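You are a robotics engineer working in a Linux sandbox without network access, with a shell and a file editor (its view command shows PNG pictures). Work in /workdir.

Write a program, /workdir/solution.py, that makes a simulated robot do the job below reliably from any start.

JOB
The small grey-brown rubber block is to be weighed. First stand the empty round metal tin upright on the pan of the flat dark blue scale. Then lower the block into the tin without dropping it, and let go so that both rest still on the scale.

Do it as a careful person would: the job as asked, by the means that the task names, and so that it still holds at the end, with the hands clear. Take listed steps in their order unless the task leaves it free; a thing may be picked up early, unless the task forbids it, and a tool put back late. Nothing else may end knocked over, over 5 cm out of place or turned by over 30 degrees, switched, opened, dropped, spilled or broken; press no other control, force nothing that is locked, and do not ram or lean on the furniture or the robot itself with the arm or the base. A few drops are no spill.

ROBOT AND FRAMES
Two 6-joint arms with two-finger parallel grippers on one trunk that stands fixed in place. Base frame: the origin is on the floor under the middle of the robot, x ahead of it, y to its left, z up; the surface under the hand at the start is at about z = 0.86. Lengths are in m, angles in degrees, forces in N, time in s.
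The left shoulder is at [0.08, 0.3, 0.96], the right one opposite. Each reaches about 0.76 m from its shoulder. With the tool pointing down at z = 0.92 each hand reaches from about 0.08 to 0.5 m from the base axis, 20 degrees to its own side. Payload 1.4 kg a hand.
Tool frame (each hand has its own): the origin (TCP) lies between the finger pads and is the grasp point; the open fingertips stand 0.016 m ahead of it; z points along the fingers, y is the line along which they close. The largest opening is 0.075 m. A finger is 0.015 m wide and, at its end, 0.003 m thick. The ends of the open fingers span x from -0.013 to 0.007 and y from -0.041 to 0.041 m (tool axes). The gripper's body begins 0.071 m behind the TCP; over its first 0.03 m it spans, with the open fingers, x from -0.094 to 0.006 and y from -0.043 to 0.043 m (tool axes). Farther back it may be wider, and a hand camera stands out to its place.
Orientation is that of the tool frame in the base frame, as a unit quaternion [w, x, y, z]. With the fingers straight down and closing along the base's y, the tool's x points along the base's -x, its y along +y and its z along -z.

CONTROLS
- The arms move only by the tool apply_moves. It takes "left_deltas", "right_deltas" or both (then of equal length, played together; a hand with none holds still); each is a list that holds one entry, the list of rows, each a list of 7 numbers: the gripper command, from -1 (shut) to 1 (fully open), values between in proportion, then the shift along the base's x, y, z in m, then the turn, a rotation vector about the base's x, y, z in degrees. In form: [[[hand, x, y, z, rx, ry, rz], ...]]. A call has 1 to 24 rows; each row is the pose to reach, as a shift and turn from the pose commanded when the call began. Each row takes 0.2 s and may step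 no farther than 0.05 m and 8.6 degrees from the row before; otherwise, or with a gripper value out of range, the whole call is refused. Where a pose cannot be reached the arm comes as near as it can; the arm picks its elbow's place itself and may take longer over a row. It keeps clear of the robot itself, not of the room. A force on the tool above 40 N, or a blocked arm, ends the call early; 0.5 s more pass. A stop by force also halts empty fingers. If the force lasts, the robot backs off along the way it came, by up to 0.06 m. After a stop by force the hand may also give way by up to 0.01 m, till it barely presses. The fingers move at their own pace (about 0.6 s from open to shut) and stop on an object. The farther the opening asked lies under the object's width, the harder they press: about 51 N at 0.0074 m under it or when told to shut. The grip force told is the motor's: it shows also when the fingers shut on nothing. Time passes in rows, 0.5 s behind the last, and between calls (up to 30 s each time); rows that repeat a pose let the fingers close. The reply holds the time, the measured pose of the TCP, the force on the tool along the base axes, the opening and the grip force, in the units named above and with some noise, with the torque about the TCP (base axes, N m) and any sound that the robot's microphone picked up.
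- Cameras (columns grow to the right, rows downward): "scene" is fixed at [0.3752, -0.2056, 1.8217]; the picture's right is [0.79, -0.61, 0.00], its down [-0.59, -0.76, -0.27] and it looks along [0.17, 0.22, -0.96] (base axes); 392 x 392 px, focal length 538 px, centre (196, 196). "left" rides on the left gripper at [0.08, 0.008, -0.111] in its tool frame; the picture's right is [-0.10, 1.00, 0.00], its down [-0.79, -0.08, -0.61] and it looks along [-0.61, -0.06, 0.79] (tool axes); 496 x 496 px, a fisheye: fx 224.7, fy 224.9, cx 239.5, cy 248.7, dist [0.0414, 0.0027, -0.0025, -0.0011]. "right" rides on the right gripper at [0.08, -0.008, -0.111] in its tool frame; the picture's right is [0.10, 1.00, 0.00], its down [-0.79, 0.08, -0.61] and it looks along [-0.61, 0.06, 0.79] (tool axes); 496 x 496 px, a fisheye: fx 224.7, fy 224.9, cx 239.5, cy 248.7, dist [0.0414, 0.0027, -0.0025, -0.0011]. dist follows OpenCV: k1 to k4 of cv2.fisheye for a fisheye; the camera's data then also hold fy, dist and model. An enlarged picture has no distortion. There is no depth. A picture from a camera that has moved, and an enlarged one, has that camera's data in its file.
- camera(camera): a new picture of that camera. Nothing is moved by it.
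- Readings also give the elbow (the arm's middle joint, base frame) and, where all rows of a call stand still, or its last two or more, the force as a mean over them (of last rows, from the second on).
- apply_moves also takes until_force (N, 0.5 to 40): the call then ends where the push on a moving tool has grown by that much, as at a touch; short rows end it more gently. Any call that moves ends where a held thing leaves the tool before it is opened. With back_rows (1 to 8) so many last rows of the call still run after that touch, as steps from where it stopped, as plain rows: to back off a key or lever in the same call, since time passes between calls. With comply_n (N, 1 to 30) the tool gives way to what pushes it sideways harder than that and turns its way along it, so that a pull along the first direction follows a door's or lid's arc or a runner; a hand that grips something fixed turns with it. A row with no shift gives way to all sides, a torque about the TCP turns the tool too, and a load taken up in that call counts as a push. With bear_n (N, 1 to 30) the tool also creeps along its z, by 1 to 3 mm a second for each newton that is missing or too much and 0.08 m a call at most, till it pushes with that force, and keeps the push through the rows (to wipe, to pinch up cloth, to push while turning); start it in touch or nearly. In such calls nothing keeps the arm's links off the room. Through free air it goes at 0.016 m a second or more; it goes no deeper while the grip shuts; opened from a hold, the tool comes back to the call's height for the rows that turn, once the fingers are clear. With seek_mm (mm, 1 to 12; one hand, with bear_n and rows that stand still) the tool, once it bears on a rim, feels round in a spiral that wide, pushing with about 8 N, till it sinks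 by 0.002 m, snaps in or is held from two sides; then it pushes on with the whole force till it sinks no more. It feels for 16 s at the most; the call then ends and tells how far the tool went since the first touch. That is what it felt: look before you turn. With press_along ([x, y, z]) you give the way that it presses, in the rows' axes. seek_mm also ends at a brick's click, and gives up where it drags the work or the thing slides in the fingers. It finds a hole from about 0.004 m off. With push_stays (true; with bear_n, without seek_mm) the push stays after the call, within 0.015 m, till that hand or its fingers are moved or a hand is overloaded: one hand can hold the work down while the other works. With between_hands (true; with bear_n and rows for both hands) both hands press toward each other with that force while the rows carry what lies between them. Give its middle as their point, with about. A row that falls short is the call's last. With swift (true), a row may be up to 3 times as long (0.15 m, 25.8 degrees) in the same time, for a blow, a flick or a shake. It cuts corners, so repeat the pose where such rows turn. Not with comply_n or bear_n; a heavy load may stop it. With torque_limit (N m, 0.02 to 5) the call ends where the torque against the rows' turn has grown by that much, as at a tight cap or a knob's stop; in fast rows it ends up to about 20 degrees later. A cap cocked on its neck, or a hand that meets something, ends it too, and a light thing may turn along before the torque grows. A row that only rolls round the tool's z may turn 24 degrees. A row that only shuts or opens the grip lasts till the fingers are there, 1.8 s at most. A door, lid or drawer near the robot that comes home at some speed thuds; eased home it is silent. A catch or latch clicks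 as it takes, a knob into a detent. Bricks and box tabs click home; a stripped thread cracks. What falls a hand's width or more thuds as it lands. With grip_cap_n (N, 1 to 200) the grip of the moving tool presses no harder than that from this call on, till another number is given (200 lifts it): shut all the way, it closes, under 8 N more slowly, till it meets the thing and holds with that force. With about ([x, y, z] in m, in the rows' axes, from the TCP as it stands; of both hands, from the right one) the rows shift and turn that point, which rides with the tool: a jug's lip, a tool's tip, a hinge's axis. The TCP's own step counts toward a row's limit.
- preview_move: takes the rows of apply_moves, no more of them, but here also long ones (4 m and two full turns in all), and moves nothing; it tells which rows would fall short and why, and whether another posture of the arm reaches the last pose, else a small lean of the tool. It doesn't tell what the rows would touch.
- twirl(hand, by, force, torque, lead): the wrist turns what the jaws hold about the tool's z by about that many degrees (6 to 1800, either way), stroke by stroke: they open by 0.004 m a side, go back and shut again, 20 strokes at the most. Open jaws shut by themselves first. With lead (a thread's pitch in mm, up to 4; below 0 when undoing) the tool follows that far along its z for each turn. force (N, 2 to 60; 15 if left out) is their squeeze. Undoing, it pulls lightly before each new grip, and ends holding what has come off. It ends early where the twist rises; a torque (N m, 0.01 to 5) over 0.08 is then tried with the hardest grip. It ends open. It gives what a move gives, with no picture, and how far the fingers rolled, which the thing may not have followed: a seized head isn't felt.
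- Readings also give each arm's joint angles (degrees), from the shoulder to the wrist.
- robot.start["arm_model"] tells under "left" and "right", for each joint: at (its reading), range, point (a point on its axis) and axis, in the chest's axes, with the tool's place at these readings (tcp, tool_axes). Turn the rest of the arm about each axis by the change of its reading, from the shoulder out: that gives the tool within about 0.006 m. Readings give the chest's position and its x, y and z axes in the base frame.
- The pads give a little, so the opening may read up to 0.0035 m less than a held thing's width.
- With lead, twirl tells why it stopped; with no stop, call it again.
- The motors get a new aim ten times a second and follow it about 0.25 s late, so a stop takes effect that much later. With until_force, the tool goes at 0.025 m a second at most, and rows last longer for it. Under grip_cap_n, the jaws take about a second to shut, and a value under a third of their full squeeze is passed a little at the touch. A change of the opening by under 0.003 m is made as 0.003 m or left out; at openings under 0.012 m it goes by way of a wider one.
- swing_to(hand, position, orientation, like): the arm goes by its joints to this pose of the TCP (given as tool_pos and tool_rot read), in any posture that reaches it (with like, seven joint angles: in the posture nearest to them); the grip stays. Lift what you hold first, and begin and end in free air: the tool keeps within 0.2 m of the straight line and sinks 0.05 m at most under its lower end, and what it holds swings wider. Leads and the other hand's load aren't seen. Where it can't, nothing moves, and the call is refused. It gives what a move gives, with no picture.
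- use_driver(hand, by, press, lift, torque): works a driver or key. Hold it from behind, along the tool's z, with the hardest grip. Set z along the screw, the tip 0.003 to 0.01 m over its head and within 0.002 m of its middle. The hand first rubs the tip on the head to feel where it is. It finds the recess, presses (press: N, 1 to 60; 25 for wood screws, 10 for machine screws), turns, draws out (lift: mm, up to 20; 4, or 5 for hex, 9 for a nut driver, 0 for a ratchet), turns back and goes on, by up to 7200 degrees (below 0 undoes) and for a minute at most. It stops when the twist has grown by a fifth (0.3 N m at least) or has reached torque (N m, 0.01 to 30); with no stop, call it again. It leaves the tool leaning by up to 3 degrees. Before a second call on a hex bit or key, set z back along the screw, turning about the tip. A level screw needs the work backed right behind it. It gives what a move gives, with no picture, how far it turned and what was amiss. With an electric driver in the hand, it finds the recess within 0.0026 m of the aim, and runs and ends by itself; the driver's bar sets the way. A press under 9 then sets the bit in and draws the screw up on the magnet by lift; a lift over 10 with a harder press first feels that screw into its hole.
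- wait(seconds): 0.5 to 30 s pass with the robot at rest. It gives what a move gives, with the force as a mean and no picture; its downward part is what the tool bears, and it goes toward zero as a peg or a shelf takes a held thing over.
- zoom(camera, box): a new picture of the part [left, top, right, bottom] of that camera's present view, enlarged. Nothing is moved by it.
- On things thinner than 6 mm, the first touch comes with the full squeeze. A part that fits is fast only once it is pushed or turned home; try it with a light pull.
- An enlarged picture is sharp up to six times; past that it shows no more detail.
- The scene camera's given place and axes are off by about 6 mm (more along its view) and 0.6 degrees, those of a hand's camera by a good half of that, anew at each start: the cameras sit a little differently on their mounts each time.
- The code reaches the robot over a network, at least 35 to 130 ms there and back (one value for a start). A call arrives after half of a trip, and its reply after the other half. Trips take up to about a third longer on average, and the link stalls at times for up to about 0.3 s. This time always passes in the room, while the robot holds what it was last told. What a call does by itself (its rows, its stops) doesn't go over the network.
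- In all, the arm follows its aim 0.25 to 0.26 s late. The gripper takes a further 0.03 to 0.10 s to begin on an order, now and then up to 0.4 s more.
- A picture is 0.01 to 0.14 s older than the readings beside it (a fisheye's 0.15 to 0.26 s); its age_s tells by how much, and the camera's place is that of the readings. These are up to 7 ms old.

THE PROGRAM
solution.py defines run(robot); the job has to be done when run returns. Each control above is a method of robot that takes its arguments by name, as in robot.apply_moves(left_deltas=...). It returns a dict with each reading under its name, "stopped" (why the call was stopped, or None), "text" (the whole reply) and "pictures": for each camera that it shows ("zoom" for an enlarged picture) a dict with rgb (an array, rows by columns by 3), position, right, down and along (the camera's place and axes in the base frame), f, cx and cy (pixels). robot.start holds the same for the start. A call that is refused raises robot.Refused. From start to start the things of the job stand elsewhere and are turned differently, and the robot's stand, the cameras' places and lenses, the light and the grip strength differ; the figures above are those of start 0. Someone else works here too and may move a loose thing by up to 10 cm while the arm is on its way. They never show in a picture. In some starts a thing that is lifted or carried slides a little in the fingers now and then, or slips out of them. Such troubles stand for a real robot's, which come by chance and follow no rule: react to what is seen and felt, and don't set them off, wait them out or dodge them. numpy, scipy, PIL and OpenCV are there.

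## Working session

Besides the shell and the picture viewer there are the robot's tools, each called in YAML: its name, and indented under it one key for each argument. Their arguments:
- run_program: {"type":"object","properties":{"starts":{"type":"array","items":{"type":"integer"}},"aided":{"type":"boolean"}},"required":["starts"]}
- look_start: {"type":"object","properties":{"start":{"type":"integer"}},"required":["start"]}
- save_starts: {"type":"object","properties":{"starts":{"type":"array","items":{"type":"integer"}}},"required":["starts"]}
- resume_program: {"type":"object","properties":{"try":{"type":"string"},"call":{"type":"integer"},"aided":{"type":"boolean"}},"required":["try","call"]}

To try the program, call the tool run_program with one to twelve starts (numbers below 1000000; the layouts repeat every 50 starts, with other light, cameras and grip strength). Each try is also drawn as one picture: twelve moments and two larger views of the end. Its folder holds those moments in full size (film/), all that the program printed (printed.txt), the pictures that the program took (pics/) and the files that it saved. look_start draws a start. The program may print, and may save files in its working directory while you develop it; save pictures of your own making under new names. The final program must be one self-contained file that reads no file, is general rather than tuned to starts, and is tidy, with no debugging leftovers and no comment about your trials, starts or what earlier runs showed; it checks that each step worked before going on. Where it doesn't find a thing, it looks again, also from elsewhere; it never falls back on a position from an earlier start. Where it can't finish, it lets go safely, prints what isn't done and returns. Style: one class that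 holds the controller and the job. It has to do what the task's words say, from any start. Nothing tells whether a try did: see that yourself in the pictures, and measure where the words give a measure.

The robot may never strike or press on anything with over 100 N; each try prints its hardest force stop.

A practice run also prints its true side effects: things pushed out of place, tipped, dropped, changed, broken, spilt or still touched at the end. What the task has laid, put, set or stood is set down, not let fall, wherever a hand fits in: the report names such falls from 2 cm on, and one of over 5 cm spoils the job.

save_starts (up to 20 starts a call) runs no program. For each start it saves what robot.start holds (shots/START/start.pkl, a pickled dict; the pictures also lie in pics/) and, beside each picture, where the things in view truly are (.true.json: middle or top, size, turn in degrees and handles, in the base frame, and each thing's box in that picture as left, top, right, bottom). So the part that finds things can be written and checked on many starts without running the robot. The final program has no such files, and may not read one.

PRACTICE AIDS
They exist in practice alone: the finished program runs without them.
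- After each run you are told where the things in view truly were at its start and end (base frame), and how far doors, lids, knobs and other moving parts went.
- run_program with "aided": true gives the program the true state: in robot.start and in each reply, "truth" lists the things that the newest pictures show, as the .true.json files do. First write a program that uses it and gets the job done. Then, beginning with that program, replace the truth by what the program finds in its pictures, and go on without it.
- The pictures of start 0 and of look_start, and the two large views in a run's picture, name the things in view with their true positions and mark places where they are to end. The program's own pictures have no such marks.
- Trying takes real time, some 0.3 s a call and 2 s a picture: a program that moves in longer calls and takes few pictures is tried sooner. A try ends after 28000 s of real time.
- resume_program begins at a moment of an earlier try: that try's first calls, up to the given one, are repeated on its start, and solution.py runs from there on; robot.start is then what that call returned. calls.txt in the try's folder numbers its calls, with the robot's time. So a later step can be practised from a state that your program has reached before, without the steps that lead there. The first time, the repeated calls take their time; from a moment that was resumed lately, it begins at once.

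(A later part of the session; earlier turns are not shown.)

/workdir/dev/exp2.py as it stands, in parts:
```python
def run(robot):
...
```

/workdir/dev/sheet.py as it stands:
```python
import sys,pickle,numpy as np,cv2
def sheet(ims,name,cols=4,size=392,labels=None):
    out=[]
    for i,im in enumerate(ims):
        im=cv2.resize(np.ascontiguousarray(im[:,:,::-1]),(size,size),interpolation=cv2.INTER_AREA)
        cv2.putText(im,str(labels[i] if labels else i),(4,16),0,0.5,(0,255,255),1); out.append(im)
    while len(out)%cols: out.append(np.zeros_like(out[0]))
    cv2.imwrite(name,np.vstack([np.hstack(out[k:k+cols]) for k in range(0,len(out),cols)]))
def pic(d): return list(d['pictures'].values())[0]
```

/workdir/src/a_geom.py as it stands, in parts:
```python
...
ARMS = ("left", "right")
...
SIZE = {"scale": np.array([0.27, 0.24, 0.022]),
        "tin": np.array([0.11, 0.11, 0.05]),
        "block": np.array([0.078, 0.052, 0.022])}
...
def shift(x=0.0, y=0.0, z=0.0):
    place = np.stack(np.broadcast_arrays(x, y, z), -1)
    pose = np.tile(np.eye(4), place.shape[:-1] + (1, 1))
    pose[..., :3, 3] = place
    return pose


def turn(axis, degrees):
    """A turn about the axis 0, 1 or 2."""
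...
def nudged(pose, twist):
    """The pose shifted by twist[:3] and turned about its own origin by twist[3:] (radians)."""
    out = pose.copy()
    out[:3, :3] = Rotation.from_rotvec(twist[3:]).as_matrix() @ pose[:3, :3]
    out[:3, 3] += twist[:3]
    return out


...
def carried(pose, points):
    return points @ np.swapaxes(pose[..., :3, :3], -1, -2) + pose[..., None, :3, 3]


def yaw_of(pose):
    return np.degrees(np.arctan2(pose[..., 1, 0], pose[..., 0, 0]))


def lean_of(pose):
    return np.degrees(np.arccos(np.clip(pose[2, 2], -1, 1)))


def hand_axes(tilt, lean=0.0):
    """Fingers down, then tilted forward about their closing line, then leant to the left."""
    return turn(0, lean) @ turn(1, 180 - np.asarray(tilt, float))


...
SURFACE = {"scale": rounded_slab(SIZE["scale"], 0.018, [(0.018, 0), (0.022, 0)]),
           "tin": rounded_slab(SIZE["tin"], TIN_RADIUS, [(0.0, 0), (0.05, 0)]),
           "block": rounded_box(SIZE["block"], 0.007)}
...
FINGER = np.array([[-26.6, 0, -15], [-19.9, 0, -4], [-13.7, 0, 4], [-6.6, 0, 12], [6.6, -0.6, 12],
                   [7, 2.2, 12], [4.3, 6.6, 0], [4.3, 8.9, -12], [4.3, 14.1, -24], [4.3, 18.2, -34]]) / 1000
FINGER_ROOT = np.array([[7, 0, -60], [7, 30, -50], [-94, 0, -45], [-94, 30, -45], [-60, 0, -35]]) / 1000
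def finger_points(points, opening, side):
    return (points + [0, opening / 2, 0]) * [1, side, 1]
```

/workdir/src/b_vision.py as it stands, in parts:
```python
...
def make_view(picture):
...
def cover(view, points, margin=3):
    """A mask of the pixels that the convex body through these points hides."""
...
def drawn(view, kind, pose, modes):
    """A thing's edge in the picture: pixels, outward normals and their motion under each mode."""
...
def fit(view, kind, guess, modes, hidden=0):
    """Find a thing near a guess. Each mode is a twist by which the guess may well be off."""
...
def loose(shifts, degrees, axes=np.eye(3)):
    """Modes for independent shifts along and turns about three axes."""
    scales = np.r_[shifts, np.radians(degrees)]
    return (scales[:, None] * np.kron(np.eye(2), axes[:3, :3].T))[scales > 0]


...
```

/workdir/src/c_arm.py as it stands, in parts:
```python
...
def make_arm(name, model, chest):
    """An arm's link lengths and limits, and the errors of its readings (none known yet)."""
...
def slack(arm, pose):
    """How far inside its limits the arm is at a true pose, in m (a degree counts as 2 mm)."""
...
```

```bash
cd /workdir && sed -i '/extra=/d;/EXTRA/d' dev/exp_common.py; grep -v EXTRA runs/006_start19/printed.txt | cut -c1-300 | sed "s/('tin', /T/;s/('block', /B/"
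```

```text
mount [-5.8398  0.1813  5.2528] 0.7061701608775999
error [-5.2 -4.7 -3.5  0.   1.5  0.4] 0.5913793750593002 1.0
== tilt 20 slack 0.10161436540525713 yaw -23.999618431780448
   pre w 0.0749 gf 0.1 F [-1.0, -0.5, -2.3] tcp [ 0.3891 -0.1092  0.9524] lag [-1.8  0.7 -5.1 -0.2  0.9  0.4] [T[0.449, -0.228, 0.885], 0, 0.86), B[0.391, -0.109, 0.871], 0, 0.86)]
   at w 0.0749 gf 0.0 F [0.1, -0.4, 2.1] tcp [ 0.3891 -0.108   0.8824] lag [ 0.7  2.6  6.   0.3 -0.7  0.2] [T[0.449, -0.228, 0.885], 0, 0.86), B[0.391, -0.109, 0.871], 0, 0.86)]
   shut w 0.0463 gf 56.9 F [-1.4, -1.1, 2.1] tcp [ 0.3887 -0.1087  0.8815] lag [ 0.3  1.9  5.1  0.3 -0.4  0.2] [T[0.449, -0.228, 0.885], 0, 0.86), B[0.39, -0.105, 0.871], 0, 0.86)]
   up w 0.0463 gf 57.0 F [-0.8, 0.0, -3.0] tcp [ 0.3869 -0.1105  0.9627] lag [-1.7 -1.2 -9.3 -0.8  1.6  0.1] [T[0.449, -0.228, 0.885], 0, 0.86), B[0.387, -0.107, 0.952], 2, 0.939)]
slack 0.10358346275183673 0.07312530121683415
   over w 0.0463 gf 57.1 F [-4.6, -0.6, -2.9] tcp [ 0.443  -0.2287  0.9687] lag [-3.6 -0.2 -0.3 -0.6  0.7 -0.3] [T[0.449, -0.228, 0.885], 0, 0.86), B[0.445, -0.224, 0.959], 1, 0.947)]
   above w 0.0463 gf 57.0 F [-4.1, -0.2, -2.1] tcp [ 0.4462 -0.2288  0.9447] lag [-2.   0.2  0.2 -0.3  0.  -0.1] [T[0.449, -0.228, 0.885], 0, 0.86), B[0.448, -0.224, 0.934], 0, 0.923)]
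   down w 0.0463 gf 57.4 F [-0.8, 0.2, 1.4] tcp [ 0.4471 -0.2287  0.9361] lag [-1.1  0.3  3.6 -0.2 -0.1 -0.1] [T[0.449, -0.228, 0.885], 0, 0.86), B[0.45, -0.224, 0.926], 0, 0.915)]
   down w 0.0463 gf 56.9 F [0.4, 0.1, 1.4] tcp [ 0.4466 -0.229   0.9238] lag [-1.6  0.   3.3 -0.2 -0.2 -0.2] [T[0.449, -0.228, 0.885], 0, 0.86), B[0.449, -0.224, 0.914], 0, 0.903)]
   down w 0.0463 gf 56.7 F [-1.0, 0.1, 0.6] tcp [ 0.4468 -0.2287  0.9116] lag [-1.4  0.3  3.1 -0.2 -0.1 -0.2] [T[0.449, -0.228, 0.885], 0, 0.86), B[0.45, -0.224, 0.902], 0, 0.891)]
   down w 0.0463 gf 56.5 F [-0.3, 0.4, 1.1] tcp [ 0.4473 -0.2292  0.9001] lag [-0.9 -0.2  3.6 -0.1 -0.2 -0.2] [T[0.449, -0.228, 0.885], 0, 0.86), B[0.45, -0.224, 0.89], 0, 0.879)]
   down w 0.0463 gf 57.2 F [0.1, 0.3, 1.9] tcp [ 0.4473 -0.2289  0.8882] lag [-0.9  0.1  3.7 -0.1 -0.1 -0.2] [T[0.451, -0.227, 0.885], 0, 0.86), B[0.45, -0.224, 0.878], 0, 0.867)]
   down w 0.0463 gf 56.6 F [-0.5, 0.9, 2.4] tcp [ 0.4477 -0.2287  0.8847] lag [-0.5  0.3  4.2 -0.1 -0.1 -0.1] [T[0.451, -0.226, 0.885], 0, 0.86), B[0.451, -0.224, 0.875], 0, 0.864)]
   down w 0.0463 gf 56.7 F [3.0, 0.2, 5.5] tcp [ 0.4479 -0.2288  0.8845] lag [-0.3  0.2  8.  -0.1 -0.1 -0.2] [T[0.451, -0.226, 0.885], 0, 0.86), B[0.451, -0.224, 0.875], 0, 0.864)]
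   down w 0.0463 gf 56.9 F [3.2, 0.9, 8.0] tcp [ 0.448  -0.2288  0.8843] lag [-0.2  0.2 11.8 -0.1 -0.2 -0.2] [T[0.451, -0.226, 0.885], 0, 0.86), B[0.451, -0.224, 0.875], 0, 0.864)]
   open w 0.0602 gf 0.0 F [-1.0, -0.6, 0.3] tcp [ 0.4474 -0.2284  0.885 ] lag [-0.8  0.6 12.5 -0.2 -0.1 -0.1] [T[0.451, -0.226, 0.885], 0, 0.86), B[0.451, -0.226, 0.875], 0, 0.864)]
   shut w 0.0463 gf 54.5 F [0.7, 0.9, 0.2] tcp [ 0.4476 -0.2285  0.8852] lag [-0.6  0.5 12.7 -0.2 -0.1 -0.1] [T[0.451, -0.225, 0.885], 0, 0.86), B[0.45, -0.224, 0.875], 0, 0.864)]
   out w 0.0463 gf 55.1 F [-0.7, 0.0, -3.0] tcp [ 0.4463 -0.2299  0.9629] lag [-1.9 -0.9 -9.6 -0.5  1.4 -0.2] [T[0.448, -0.225, 0.885], 0, 0.86), B[0.448, -0.225, 0.952], 1, 0.94)]
STOP stopped in row 3 (right hand): the force on the tool passed its limit at 43 N (the readings are from after the stop); the commanded pose is now the measured one
   back w 0.0749 gf 0.0 F [0.2, 0.6, 0.2] tcp [ 0.4938 -0.1847  0.9317] lag [ 1.7  0.1  1.4  0.1 -0.5 -0.1] [T[0.495, -0.206, 0.885], 0, 0.86), B[0.5, -0.204, 0.89], 89, 0.864)]
== tilt 32 slack 0.1275329196751956 yaw -16.32044528520234
   pre w 0.0749 gf 0.1 F [-5.4, -1.8, -1.6] tcp [ 0.5029 -0.2045  0.9536] lag [ -9.7  -2.2 -11.2   0.1  -0.6   0.3] [T[0.495, -0.206, 0.885], 0, 0.86), B[0.5, -0.204, 0.89], 90, 0.864)]
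   at w 0.0744 gf 0.1 F [-6.0, -1.7, 7.5] tcp [ 0.5077 -0.2042  0.8886] lag [ 4.4 -1.  15.   0.8 -4.3 -0.1] [T[0.502, -0.199, 0.885], 0, 0.86), B[0.507, -0.198, 0.89], 90, 0.864)]
   shut w 0.0192 gf 58.9 F [0.5, -0.7, 5.7] tcp [ 0.5073 -0.2037  0.8804] lag [ 3.9 -0.5  6.8  0.7 -3.8  0. ] [T[0.503, -0.199, 0.885], 0, 0.86), B[0.508, -0.199, 0.89], 90, 0.864)]
   up w 0.0192 gf 59.1 F [-0.8, -0.4, -3.6] tcp [ 0.4926 -0.2082  0.9512] lag [-10.9  -3.9 -23.3  -0.7   1.6  -0. ] [T[0.491, -0.202, 0.885], 0, 0.86), B[0.492, -0.203, 0.96], 89, 0.932)]
slack 0.13397307515861884 0.10392500017809116
   over w 0.0192 gf 59.4 F [5.0, 2.2, 0.6] tcp [ 0.4845 -0.2039  0.9478] lag [-10.   -2.7 -19.7  -0.3   1.5  -0.5] [T[0.491, -0.202, 0.885], 0, 0.86), B[0.484, -0.199, 0.957], 90, 0.929)]
   above w 0.0192 gf 59.1 F [-6.0, -0.1, -2.9] tcp [ 0.4938 -0.2016  0.9452] lag [-10.7  -2.9 -14.1  -0.1   0.2  -0.2] [T[0.491, -0.202, 0.885], 0, 0.86), B[0.493, -0.197, 0.955], 90, 0.928)]
   down w 0.0192 gf 58.7 F [-0.3, 0.5, 1.3] tcp [ 0.4951 -0.2015  0.9378] lag [-9.4 -2.8 -9.5 -0.1  0.2 -0.2] [T[0.491, -0.202, 0.885], 0, 0.86), B[0.495, -0.197, 0.947], 90, 0.921)]
   down w 0.0192 gf 58.8 F [-0.2, 0.8, 1.6] tcp [ 0.4948 -0.2018  0.9264] lag [-9.7 -3.1 -8.9 -0.1  0.2 -0.2] [T[0.491, -0.202, 0.885], 0, 0.86), B[0.495, -0.197, 0.936], 90, 0.909)]
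   down w 0.0192 gf 58.8 F [-0.4, 0.0, 0.3] tcp [ 0.4953 -0.2015  0.913 ] lag [ -9.2  -2.8 -10.3  -0.1   0.2  -0.2] [T[0.491, -0.202, 0.885], 0, 0.86), B[0.495, -0.197, 0.922], 90, 0.896)]
   down w 0.0192 gf 58.9 F [0.5, 0.7, 0.7] tcp [ 0.4949 -0.2017  0.9014] lag [-9.6 -3.  -9.9 -0.1  0.2 -0.2] [T[0.491, -0.202, 0.885], 0, 0.86), B[0.495, -0.197, 0.911], 90, 0.884)]
   down w 0.0192 gf 59.2 F [-1.0, 0.3, 0.9] tcp [ 0.4942 -0.2018  0.8882] lag [-10.3  -3.1 -11.1  -0.2   0.3  -0.2] [T[0.491, -0.202, 0.885], 0, 0.86), B[0.494, -0.198, 0.898], 90, 0.871)]
   down w 0.0192 gf 58.8 F [0.2, 0.5, 1.8] tcp [ 0.4954 -0.2017  0.8855] lag [-9.1 -3.  -9.8 -0.1  0.2 -0.2] [T[0.491, -0.202, 0.885], 0, 0.86), B[0.496, -0.198, 0.895], 90, 0.869)]
   down w 0.0192 gf 59.2 F [0.4, 0.5, 1.2] tcp [ 0.4952 -0.2016  0.8816] lag [-9.3 -2.9 -9.7 -0.1  0.2 -0.2] [T[0.491, -0.202, 0.885], 0, 0.86), B[0.495, -0.198, 0.891], 90, 0.864)]
   down w 0.0192 gf 59.1 F [-0.7, -0.5, 1.8] tcp [ 0.4964 -0.2013  0.8811] lag [-8.1 -2.6 -6.2 -0.1 -0.2 -0.2] [T[0.492, -0.202, 0.885], 0, 0.86), B[0.497, -0.197, 0.89], 90, 0.864)]
   open w 0.0602 gf 0.0 F [-0.4, -0.2, 1.3] tcp [ 0.4991 -0.2006  0.8811] lag [-5.4 -1.9 -6.2  0.  -1.1 -0.2] [T[0.492, -0.199, 0.885], 0, 0.86), B[0.497, -0.196, 0.89], 90, 0.864)]
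   shut w 0.0192 gf 59.0 F [-0.5, 0.0, 1.8] tcp [ 0.4991 -0.2003  0.8809] lag [-5.4 -1.6 -6.4  0.2 -1.  -0.1] [T[0.492, -0.199, 0.885], 0, 0.86), B[0.497, -0.197, 0.89], 91, 0.864)]
   out w 0.0192 gf 58.9 F [2.1, 1.7, -3.6] tcp [ 0.494  -0.2027  0.9622] lag [-10.5  -4.  -25.1  -0.5   1.6  -0.3] [T[0.492, -0.199, 0.885], 0, 0.86), B[0.491, -0.199, 0.971], 91, 0.943)]
STOP stopped in row 4 (right hand): the arm was blocked; the commanded pose is now the measured one
   back w 0.0749 gf 0.1 F [-0.7, -0.5, -0.4] tcp [ 0.5103 -0.1877  0.9337] lag [ 0.8  0.1  1.4  0.1 -0.3 -0.1] [T[0.565, -0.185, 0.885], 0, 0.86), B[0.42, -0.206, 0.886], 91, 0.86)]
== tilt 42 slack 0.06760656655700986 yaw -3.6487296104229365
   pre w 0.0749 gf 0.1 F [-2.2, -1.5, -1.5] tcp [ 0.4301 -0.2033  0.9483] lag [-12.3   0.  -18.    0.4  -0.    0. ] [T[0.565, -0.185, 0.885], 0, 0.86), B[0.42, -0.206, 0.886], 90, 0.86)]
   at w 0.0749 gf 0.0 F [3.5, 1.9, 0.5] tcp [ 0.4368 -0.2024  0.8778] lag [ -8.7   1.6 -17.2   0.5  -0.    0.3] [T[0.565, -0.185, 0.885], 0, 0.86), B[0.42, -0.206, 0.886], 90, 0.86)]
   shut w 0.0194 gf 59.1 F [2.0, 0.5, 0.0] tcp [ 0.4367 -0.2032  0.8778] lag [ -8.8   0.7 -17.2   0.2  -0.1   0.2] [T[0.565, -0.185, 0.885], 0, 0.86), B[0.419, -0.204, 0.886], 90, 0.86)]
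   up w 0.0194 gf 58.8 F [1.4, -0.5, -3.4] tcp [ 0.4164 -0.2042  0.9424] lag [-14.9  -0.3 -26.4  -0.3   1.3   0.2] [T[0.565, -0.185, 0.885], 0, 0.86), B[0.398, -0.206, 0.952], 90, 0.924)]
slack 0.11415678766805942 0.08656874479869009
   over w 0.0194 gf 58.8 F [-6.1, -1.1, -2.3] tcp [ 0.5621 -0.1822  0.9488] lag [-14.    0.4 -17.    0.2   0.2  -0.1] [T[0.565, -0.185, 0.885], 0, 0.86), B[0.543, -0.183, 0.957], 90, 0.93)]
   above w 0.0192 gf 59.1 F [-4.4, -0.3, -2.2] tcp [ 0.5759 -0.1832  0.9417] lag [-13.8  -0.7 -21.3  -0.2   0.6  -0.1] [T[0.565, -0.185, 0.885], 0, 0.86), B[0.557, -0.184, 0.95], 90, 0.923)]
   down w 0.0192 gf 59.2 F [-0.2, 0.2, 0.3] tcp [ 0.5777 -0.1831  0.9389] lag [-12.   -0.6 -12.1  -0.1   0.2  -0.1] [T[0.565, -0.185, 0.885], 0, 0.86), B[0.559, -0.184, 0.947], 90, 0.921)]
   down w 0.0192 gf 59.0 F [-0.4, -0.2, 1.3] tcp [ 0.5771 -0.1831  0.9255] lag [-12.6  -0.6 -13.5  -0.1   0.2  -0.2] [T[0.565, -0.185, 0.885], 0, 0.86), B[0.558, -0.184, 0.934], 90, 0.907)]
   down w 0.0192 gf 59.0 F [-0.3, 0.6, 1.9] tcp [ 0.577  -0.1828  0.9137] lag [-12.7  -0.3 -13.3  -0.1   0.2  -0.2] [T[0.565, -0.185, 0.885], 0, 0.86), B[0.558, -0.184, 0.922], 90, 0.895)]
   down w 0.0192 gf 59.3 F [0.4, 0.7, 1.5] tcp [ 0.5779 -0.183   0.901 ] lag [-11.8  -0.5 -14.   -0.1   0.2  -0.1] [T[0.565, -0.185, 0.885], 0, 0.86), B[0.559, -0.184, 0.909], 90, 0.883)]
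   down w 0.0192 gf 58.3 F [-0.1, 0.9, 1.1] tcp [ 0.5784 -0.1827  0.8889] lag [-11.3  -0.2 -14.1  -0.1   0.1  -0.2] [T[0.565, -0.185, 0.885], 0, 0.86), B[0.56, -0.184, 0.897], 90, 0.871)]
   down w 0.0192 gf 58.9 F [0.7, 0.0, 0.4] tcp [ 0.577  -0.1832  0.8839] lag [-12.7  -0.7 -15.1  -0.2   0.4  -0.1] [T[0.565, -0.185, 0.885], 0, 0.86), B[0.558, -0.184, 0.892], 90, 0.865)]
   down w 0.0192 gf 59.1 F [0.4, 1.3, 2.1] tcp [ 0.5786 -0.1827  0.8821] lag [-11.1  -0.2 -12.9  -0.1  -0.1  -0.2] [T[0.565, -0.185, 0.885], 0, 0.86), B[0.56, -0.184, 0.89], 90, 0.864)]
   down w 0.0192 gf 59.4 F [-0.3, 0.6, 2.7] tcp [ 0.5796 -0.1827  0.8819] lag [-10.1  -0.2  -9.1   0.1  -0.6  -0.2] [T[0.566, -0.184, 0.885], 0, 0.86), B[0.561, -0.183, 0.89], 90, 0.864)]
   open w 0.0581 gf 0.1 F [1.5, -0.5, 3.5] tcp [ 0.5826 -0.1826  0.8842] lag [-7.1 -0.1 -6.8 -0.  -1.4 -0.2] [T[0.567, -0.182, 0.885], 0, 0.86), B[0.562, -0.181, 0.89], 90, 0.864)]
   shut w 0.0192 gf 59.2 F [-2.2, 0.0, 2.1] tcp [ 0.582  -0.1822  0.8826] lag [-7.7  0.3 -8.4  0.2 -1.3  0.1] [T[0.567, -0.183, 0.885], 0, 0.86), B[0.562, -0.183, 0.89], 90, 0.864)]
   out w 0.0192 gf 58.4 F [0.7, -0.9, -3.5] tcp [ 0.576  -0.1834  0.9585] lag [-13.7  -0.9 -32.5  -0.6   1.9   0.2] [T[0.56, -0.184, 0.885], 0, 0.86), B[0.556, -0.184, 0.967], 90, 0.938)]
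   back w 0.0746 gf 0.1 F [-0.2, 0.2, 0.6] tcp [ 0.4623 -0.1971  0.8779] lag [-4.1  1.7 -4.1  0.9 -2.8  0.2] [T[0.56, -0.184, 0.885], 0, 0.86), B[0.443, -0.196, 0.886], 90, 0.86)]
```

View /workdir/runs/006_start19/film.png

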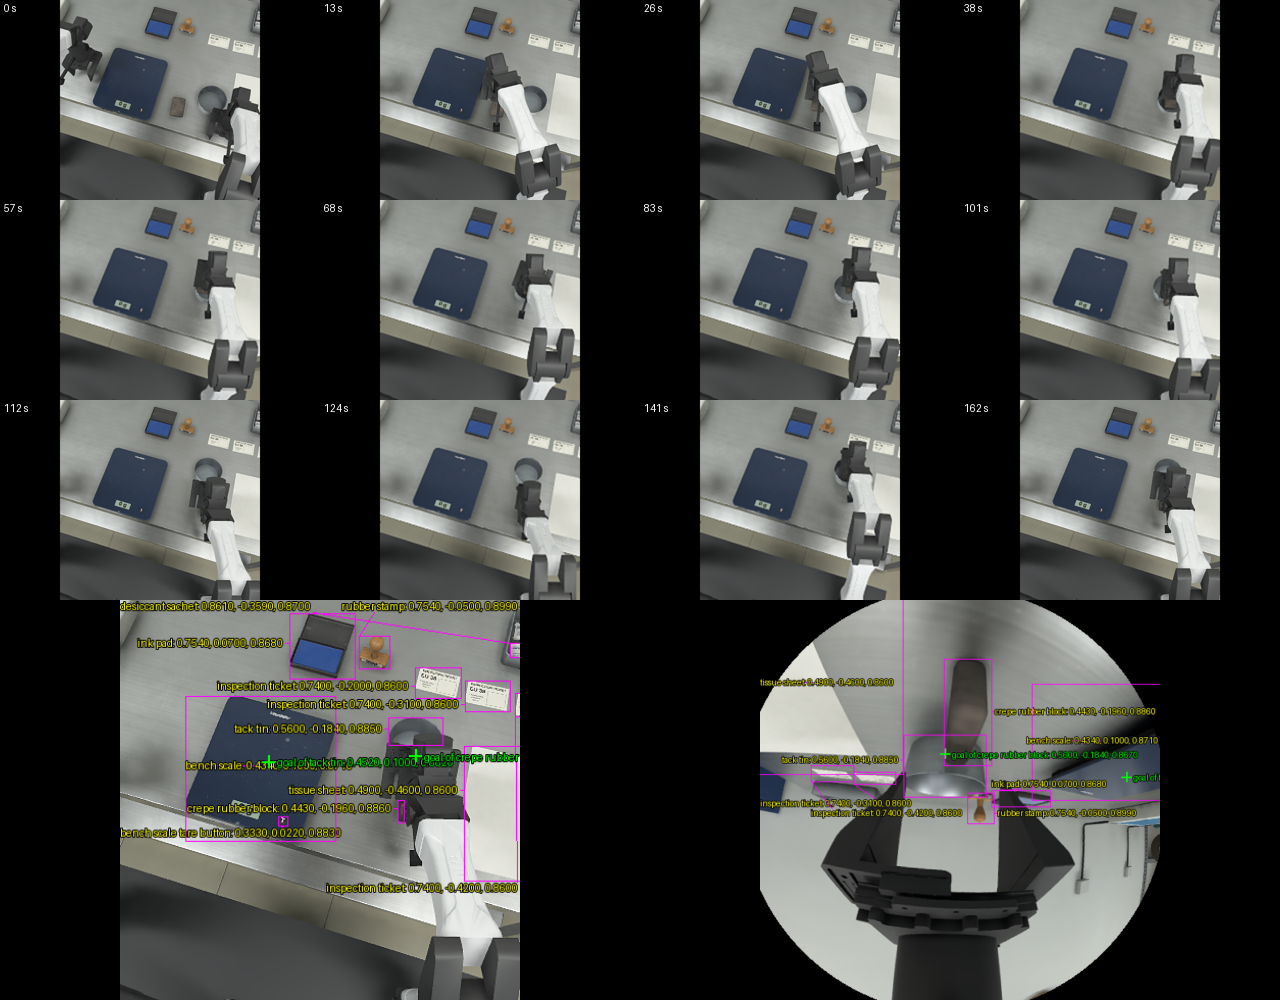

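```bash
cd /workdir && cat > dev/lib.py <<'EOF'
import sys,pickle,json,time,glob; sys.path.insert(0,'dev')
for f in sorted(glob.glob('src/[a-d]_*.py')): exec(open(f).read())
from sheet import sheet
np.set_printoptions(suppress=True,precision=3,linewidth=220)
NAME={'scale':'bench scale','tin':'tack tin','block':'crepe rubber block'}
def tp(T,k):
    t=T[NAME[k]]; return shift(t['centre'][0],t['centre'][1],t['centre'][2]-SIZE[k][2]/2)@turn(2,t['yaw']+(90 if k=='scale' else 0))
def load(i):
    d=pickle.load(open(f'shots/{i}/start.pkl','rb')); T={t['name']:t for t in json.load(open(f'shots/{i}/pics/000_scene.true.json'))['things']}
    return d,T,[make_arm(n,d['arm_model'][n],np.array(d['chest position'])) for n in ARMS]
def paint(im,view,kind,pose,col,k=1):
    p=drawn(view,kind,pose,np.eye(6)[:1])[0]
    for q in p: cv2.circle(im,tuple(np.round((q+0.5)*k-0.5).astype(int).tolist()),1,col,-1)
EOF
cat > dev/reach.py <<'EOF'
exec(open('dev/lib.py').read())
d,T,(L,R)=load(0)
print(vars(R))
r=np.arange(0.1,0.9,0.001)
for z in(0.88,0.90,0.925,0.96,0.98,1.0,1.03):
    s=f'{z:.3f} '
    for t in(0,10,20,25,30,35,40,45,50,55):
        ok=slack(R,shift(R.base[0]+r,R.base[1],z)@hand_axes(t))>0
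        s+=f' {t}:{r[ok].min():.2f}-{r[ok].max():.3f}'
    print(s)
EOF
python dev/reach.py
cat > dev/t_hand.py <<'EOF'
exec(open('dev/lib.py').read())
ims=[];lab=[]
for run,idx in(('005_start0',(9,10,11,12,13,18,19,20,21,22,23,30)),('006_start19',(0,1,2,3,4,5,6,7,8,9,10,14))):
    log=pickle.load(open(f'runs/{run}/log.pkl','rb'))
    for i in idx:
        e=log[i]; v=make_view(e['pic']); v.pose=e['pose']@shift(*e['mount'])@np.linalg.inv(e['read'])@v.pose
        im=np.ascontiguousarray(e['pic']['rgb']).copy()
        ims.append(im[60:380,80:400]);lab.append(f"{i} {e['tag']}")
sheet(ims,'v.png',6,320,lab)
EOF
python dev/t_hand.py
```

```text
{'name': 'right', 'side': -1, 'base': array([ 0.06, -0.3 ]), 'height': np.float64(0.9601), 'shoulder': np.float64(0.020000249998437525), 'upper': np.float64(0.26399162865515263), 'fore': np.float64(0.2522938564452175), 'neck': np.float64(0.07399502974353232), 'wrist': array([-0.044, -0.   , -0.166]), 'straight': np.float64(13.771300229359099), 'limits': array([[-148.,  173.],
       [ -88.,  118.],
       [   0.,    0.],
       [   2.,  175.],
       [ -88.,   88.],
       [   2.,  178.],
       [-118.,  118.]]), 'error': array([[1., 0., 0., 0.],
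       [0., 1., 0., 0.],
       [0., 0., 1., 0.],
       [0., 0., 0., 1.]]), 'mount': array([0., 0., 0.]), 'command': None, 'opening': 0.075}
0.880  0:0.10-0.463 10:0.13-0.507 20:0.18-0.551 25:0.21-0.573 30:0.24-0.596 35:0.26-0.618 40:0.29-0.639 45:0.32-0.660 50:0.35-0.680 55:0.37-0.699
0.900  0:0.10-0.453 10:0.10-0.500 20:0.15-0.544 25:0.18-0.566 30:0.21-0.589 35:0.24-0.611 40:0.27-0.634 45:0.30-0.655 50:0.33-0.675 55:0.36-0.695
0.925  0:0.10-0.437 10:0.10-0.489 20:0.10-0.534 25:0.10-0.557 30:0.15-0.580 35:0.19-0.602 40:0.23-0.625 45:0.27-0.647 50:0.31-0.668 55:0.34-0.688
0.960  0:0.10-0.407 10:0.10-0.469 20:0.10-0.517 25:0.10-0.540 30:0.10-0.564 35:0.10-0.587 40:0.10-0.611 45:0.10-0.634 50:0.10-0.656 55:0.11-0.677
0.980  0:0.10-0.384 10:0.10-0.454 20:0.10-0.506 25:0.10-0.529 30:0.10-0.553 35:0.10-0.577 40:0.10-0.601 45:0.10-0.625 50:0.10-0.648 55:0.11-0.670
1.000  0:0.10-0.354 10:0.10-0.435 20:0.10-0.493 25:0.10-0.517 30:0.10-0.542 35:0.10-0.566 40:0.10-0.591 45:0.10-0.615 50:0.10-0.638 55:0.11-0.661
1.030  0:0.17-0.275 10:0.11-0.397 20:0.10-0.470 25:0.10-0.497 30:0.10-0.522 35:0.10-0.547 40:0.10-0.572 45:0.10-0.598 50:0.10-0.622 55:0.11-0.646
```

View /workdir/v.png

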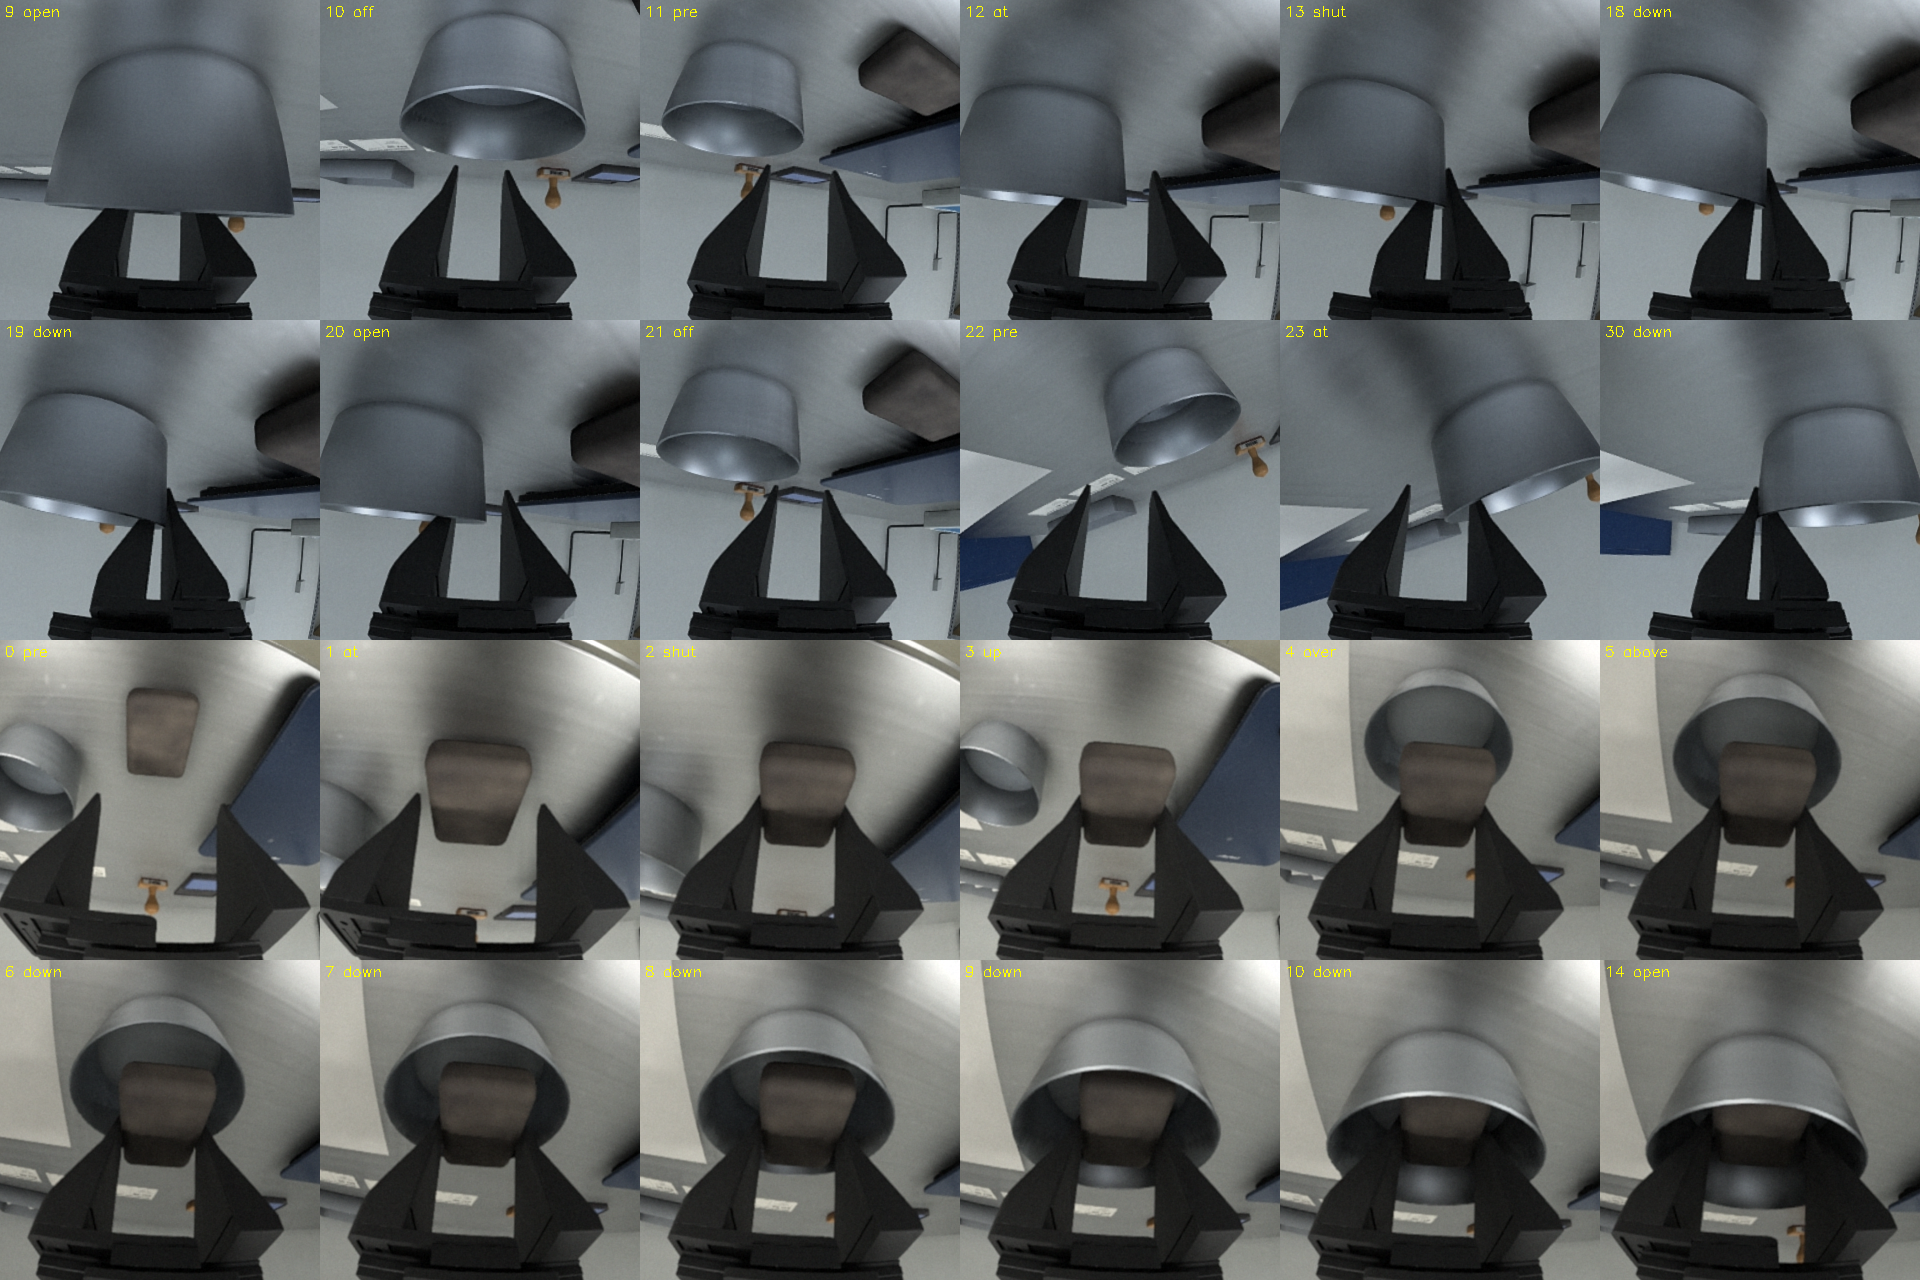

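```bash
cd /workdir && cat > dev/t_hand.py <<'EOF'
exec(open('dev/lib.py').read())
def fingers(view,tool,opening):
    return np.max([cover(view, carried(tool, finger_points(part, opening, side))) for side in (1, -1) for part in (FINGER, np.vstack([FINGER[[0, -1]], FINGER_ROOT]))],0)
ims=[];lab=[]
rng=np.random.default_rng(1)
for run,idx in(('005_start0',((0,'tin'),(10,'tin'),(11,'tin'),(12,'tin'),(13,'tin!'),(14,'tin!'),(21,'tin'),(22,'tin'),(23,'tin'),(25,'tin!'),(33,'tin'),(36,'tin!'))),('006_start19',((0,'block'),(1,'block'),(2,'block!'),(3,'block!'),(4,'block!'),(5,'block!'),(3,'tin'),(4,'tin'),(5,'tin'),(6,'tin'),(7,'tin'),(0,'tin')))):
    log=pickle.load(open(f'runs/{run}/log.pkl','rb'))
    for i,k in idx:
        held=k[-1]=='!';k=k.strip('!')
        e=log[i]; v=make_view(e['pic']); v.pose=e['pose']@shift(*e['mount'])@np.linalg.inv(e['read'])@v.pose
        im=np.ascontiguousarray(e['pic']['rgb']).copy()
        T=tp(e['truth'],k); hid=fingers(v,e['pose'],e['width'])
        if k=='tin' and run[2]=='6' and i>=3: hid=hid|cover(v,carried(tp(e['truth'],'block'),SURFACE['block']),5)
        if k=='tin' and held: hid=0
        g=nudged(T,np.r_[rng.normal(0,0.006,2),0,0,0,0])
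        modes=loose([0.006,0.006,0.006],[6,6,0 if k=='tin' else 3]) if held else loose([0.01,0.01,0.004],[1,1,0 if k=='tin' else 5])
        t0=time.time(); f=fit(v,k,g,modes,hid)
        mid=carried(f.pose,np.array([[0,0,SIZE[k][2]/2]]))[0]
        print(run,i,e['tag'],k,held,((mid-e['truth'][NAME[k]]['centre'])*1000).round(1),'lean %.1f/%d yaw %.1f match %.2f shown %.2f surprise %.1f t %.2f'%(lean_of(f.pose),e['truth'][NAME[k]]['tilt'],yaw_of(f.pose)-yaw_of(T),f.match,f.shown,f.surprise,time.time()-t0))
        im=cv2.resize(im,None,fx=2,fy=2); paint(im,v,k,f.pose,(255,0,0),2)
        ims.append(im[100:700,170:770]);lab.append(f"{i} {e['tag']}")
sheet(ims,'v.png',6,330,lab)
EOF
python dev/t_hand.py
```

```text
005_start0 0 pre tin False [-0.6  0.   0.5] lean 1.0/0 yaw 0.0 match 0.69 shown 1.00 surprise 1.2 t 0.25
005_start0 10 off tin False [-0.6  3.5  0.8] lean 0.8/0 yaw 0.0 match 0.67 shown 1.00 surprise 1.4 t 0.20
005_start0 11 pre tin False [1.9 2.1 3.2] lean 1.1/0 yaw 0.0 match 0.69 shown 1.00 surprise 1.4 t 0.18
005_start0 12 at tin False [0.6 4.1 2.2] lean 0.9/0 yaw 0.0 match 0.59 shown 0.82 surprise 1.1 t 0.28
005_start0 13 shut tin True [ 7.   3.6 -3.4] lean 4.5/2 yaw 0.0 match 0.70 shown 1.00 surprise 1.1 t 0.27
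005_start0 14 up tin True [4.8 3.2 2.1] lean 4.9/6 yaw 0.1 match 0.63 shown 1.00 surprise 1.1 t 0.22
005_start0 21 off tin False [1.7 1.  3. ] lean 1.2/0 yaw 0.0 match 0.65 shown 1.00 surprise 1.6 t 0.18
005_start0 22 pre tin False [-0.6  2.5 -1.2] lean 0.8/0 yaw 0.0 match 0.66 shown 1.00 surprise 0.9 t 0.18
005_start0 23 at tin False [-0.7  4.4 -0.8] lean 0.4/0 yaw -0.0 match 0.59 shown 0.87 surprise 0.8 t 0.19
005_start0 25 up tin True [ 3.5  4.8 -1.2] lean 6.0/6 yaw -0.2 match 0.61 shown 1.00 surprise 1.6 t 0.21
005_start0 33 pre tin False [-3.   6.2  0.9] lean 0.3/0 yaw 0.0 match 0.66 shown 1.00 surprise 0.9 t 0.18
005_start0 36 up tin True [2.3 4.6 1.9] lean 3.2/4 yaw -0.0 match 0.56 shown 1.00 surprise 1.3 t 0.21
006_start19 0 pre block False [-1.1 -3.   0. ] lean 0.4/0 yaw 0.1 match 0.58 shown 1.00 surprise 1.8 t 0.23
006_start19 1 at block False [-2.2 -2.3 -0.8] lean 0.0/0 yaw 0.2 match 0.56 shown 1.00 surprise 0.2 t 0.22
006_start19 2 shut block True [ 4.8 -0.8 -6.9] lean 5.3/0 yaw 0.8 match 0.51 shown 0.71 surprise 1.7 t 0.24
006_start19 3 up block True [ 5.7 -1.1 -7. ] lean 4.4/2 yaw 0.1 match 0.58 shown 0.70 surprise 1.9 t 0.26
006_start19 4 over block True [ 4.2 -2.  -8.2] lean 5.1/1 yaw 0.7 match 0.60 shown 0.71 surprise 3.1 t 0.24
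006_start19 5 above block True [ 3.2 -2.  -6.7] lean 5.2/0 yaw 0.9 match 0.63 shown 0.70 surprise 1.7 t 0.25
006_start19 3 up tin False [-1.1 -2.9  1.3] lean 0.2/0 yaw 0.0 match 0.68 shown 1.00 surprise 0.8 t 0.17
006_start19 4 over tin False [-3.5 -4.1  1.3] lean 0.5/0 yaw -0.0 match 0.72 shown 0.72 surprise 0.9 t 0.18
006_start19 5 above tin False [-4.1 -4.7  1.6] lean 0.5/0 yaw -0.0 match 0.73 shown 0.75 surprise 0.7 t 0.17
006_start19 6 down tin False [-3.9 -4.3  1.2] lean 0.7/0 yaw -0.0 match 0.75 shown 0.77 surprise 0.8 t 0.19
006_start19 7 down tin False [-4.  -4.2  1.2] lean 0.5/0 yaw -0.0 match 0.74 shown 0.74 surprise 0.8 t 0.19
006_start19 0 pre tin False [ 0.1 -5.2  0. ] lean 0.7/0 yaw 0.0 match 0.66 shown 0.90 surprise 0.7 t 0.16
```

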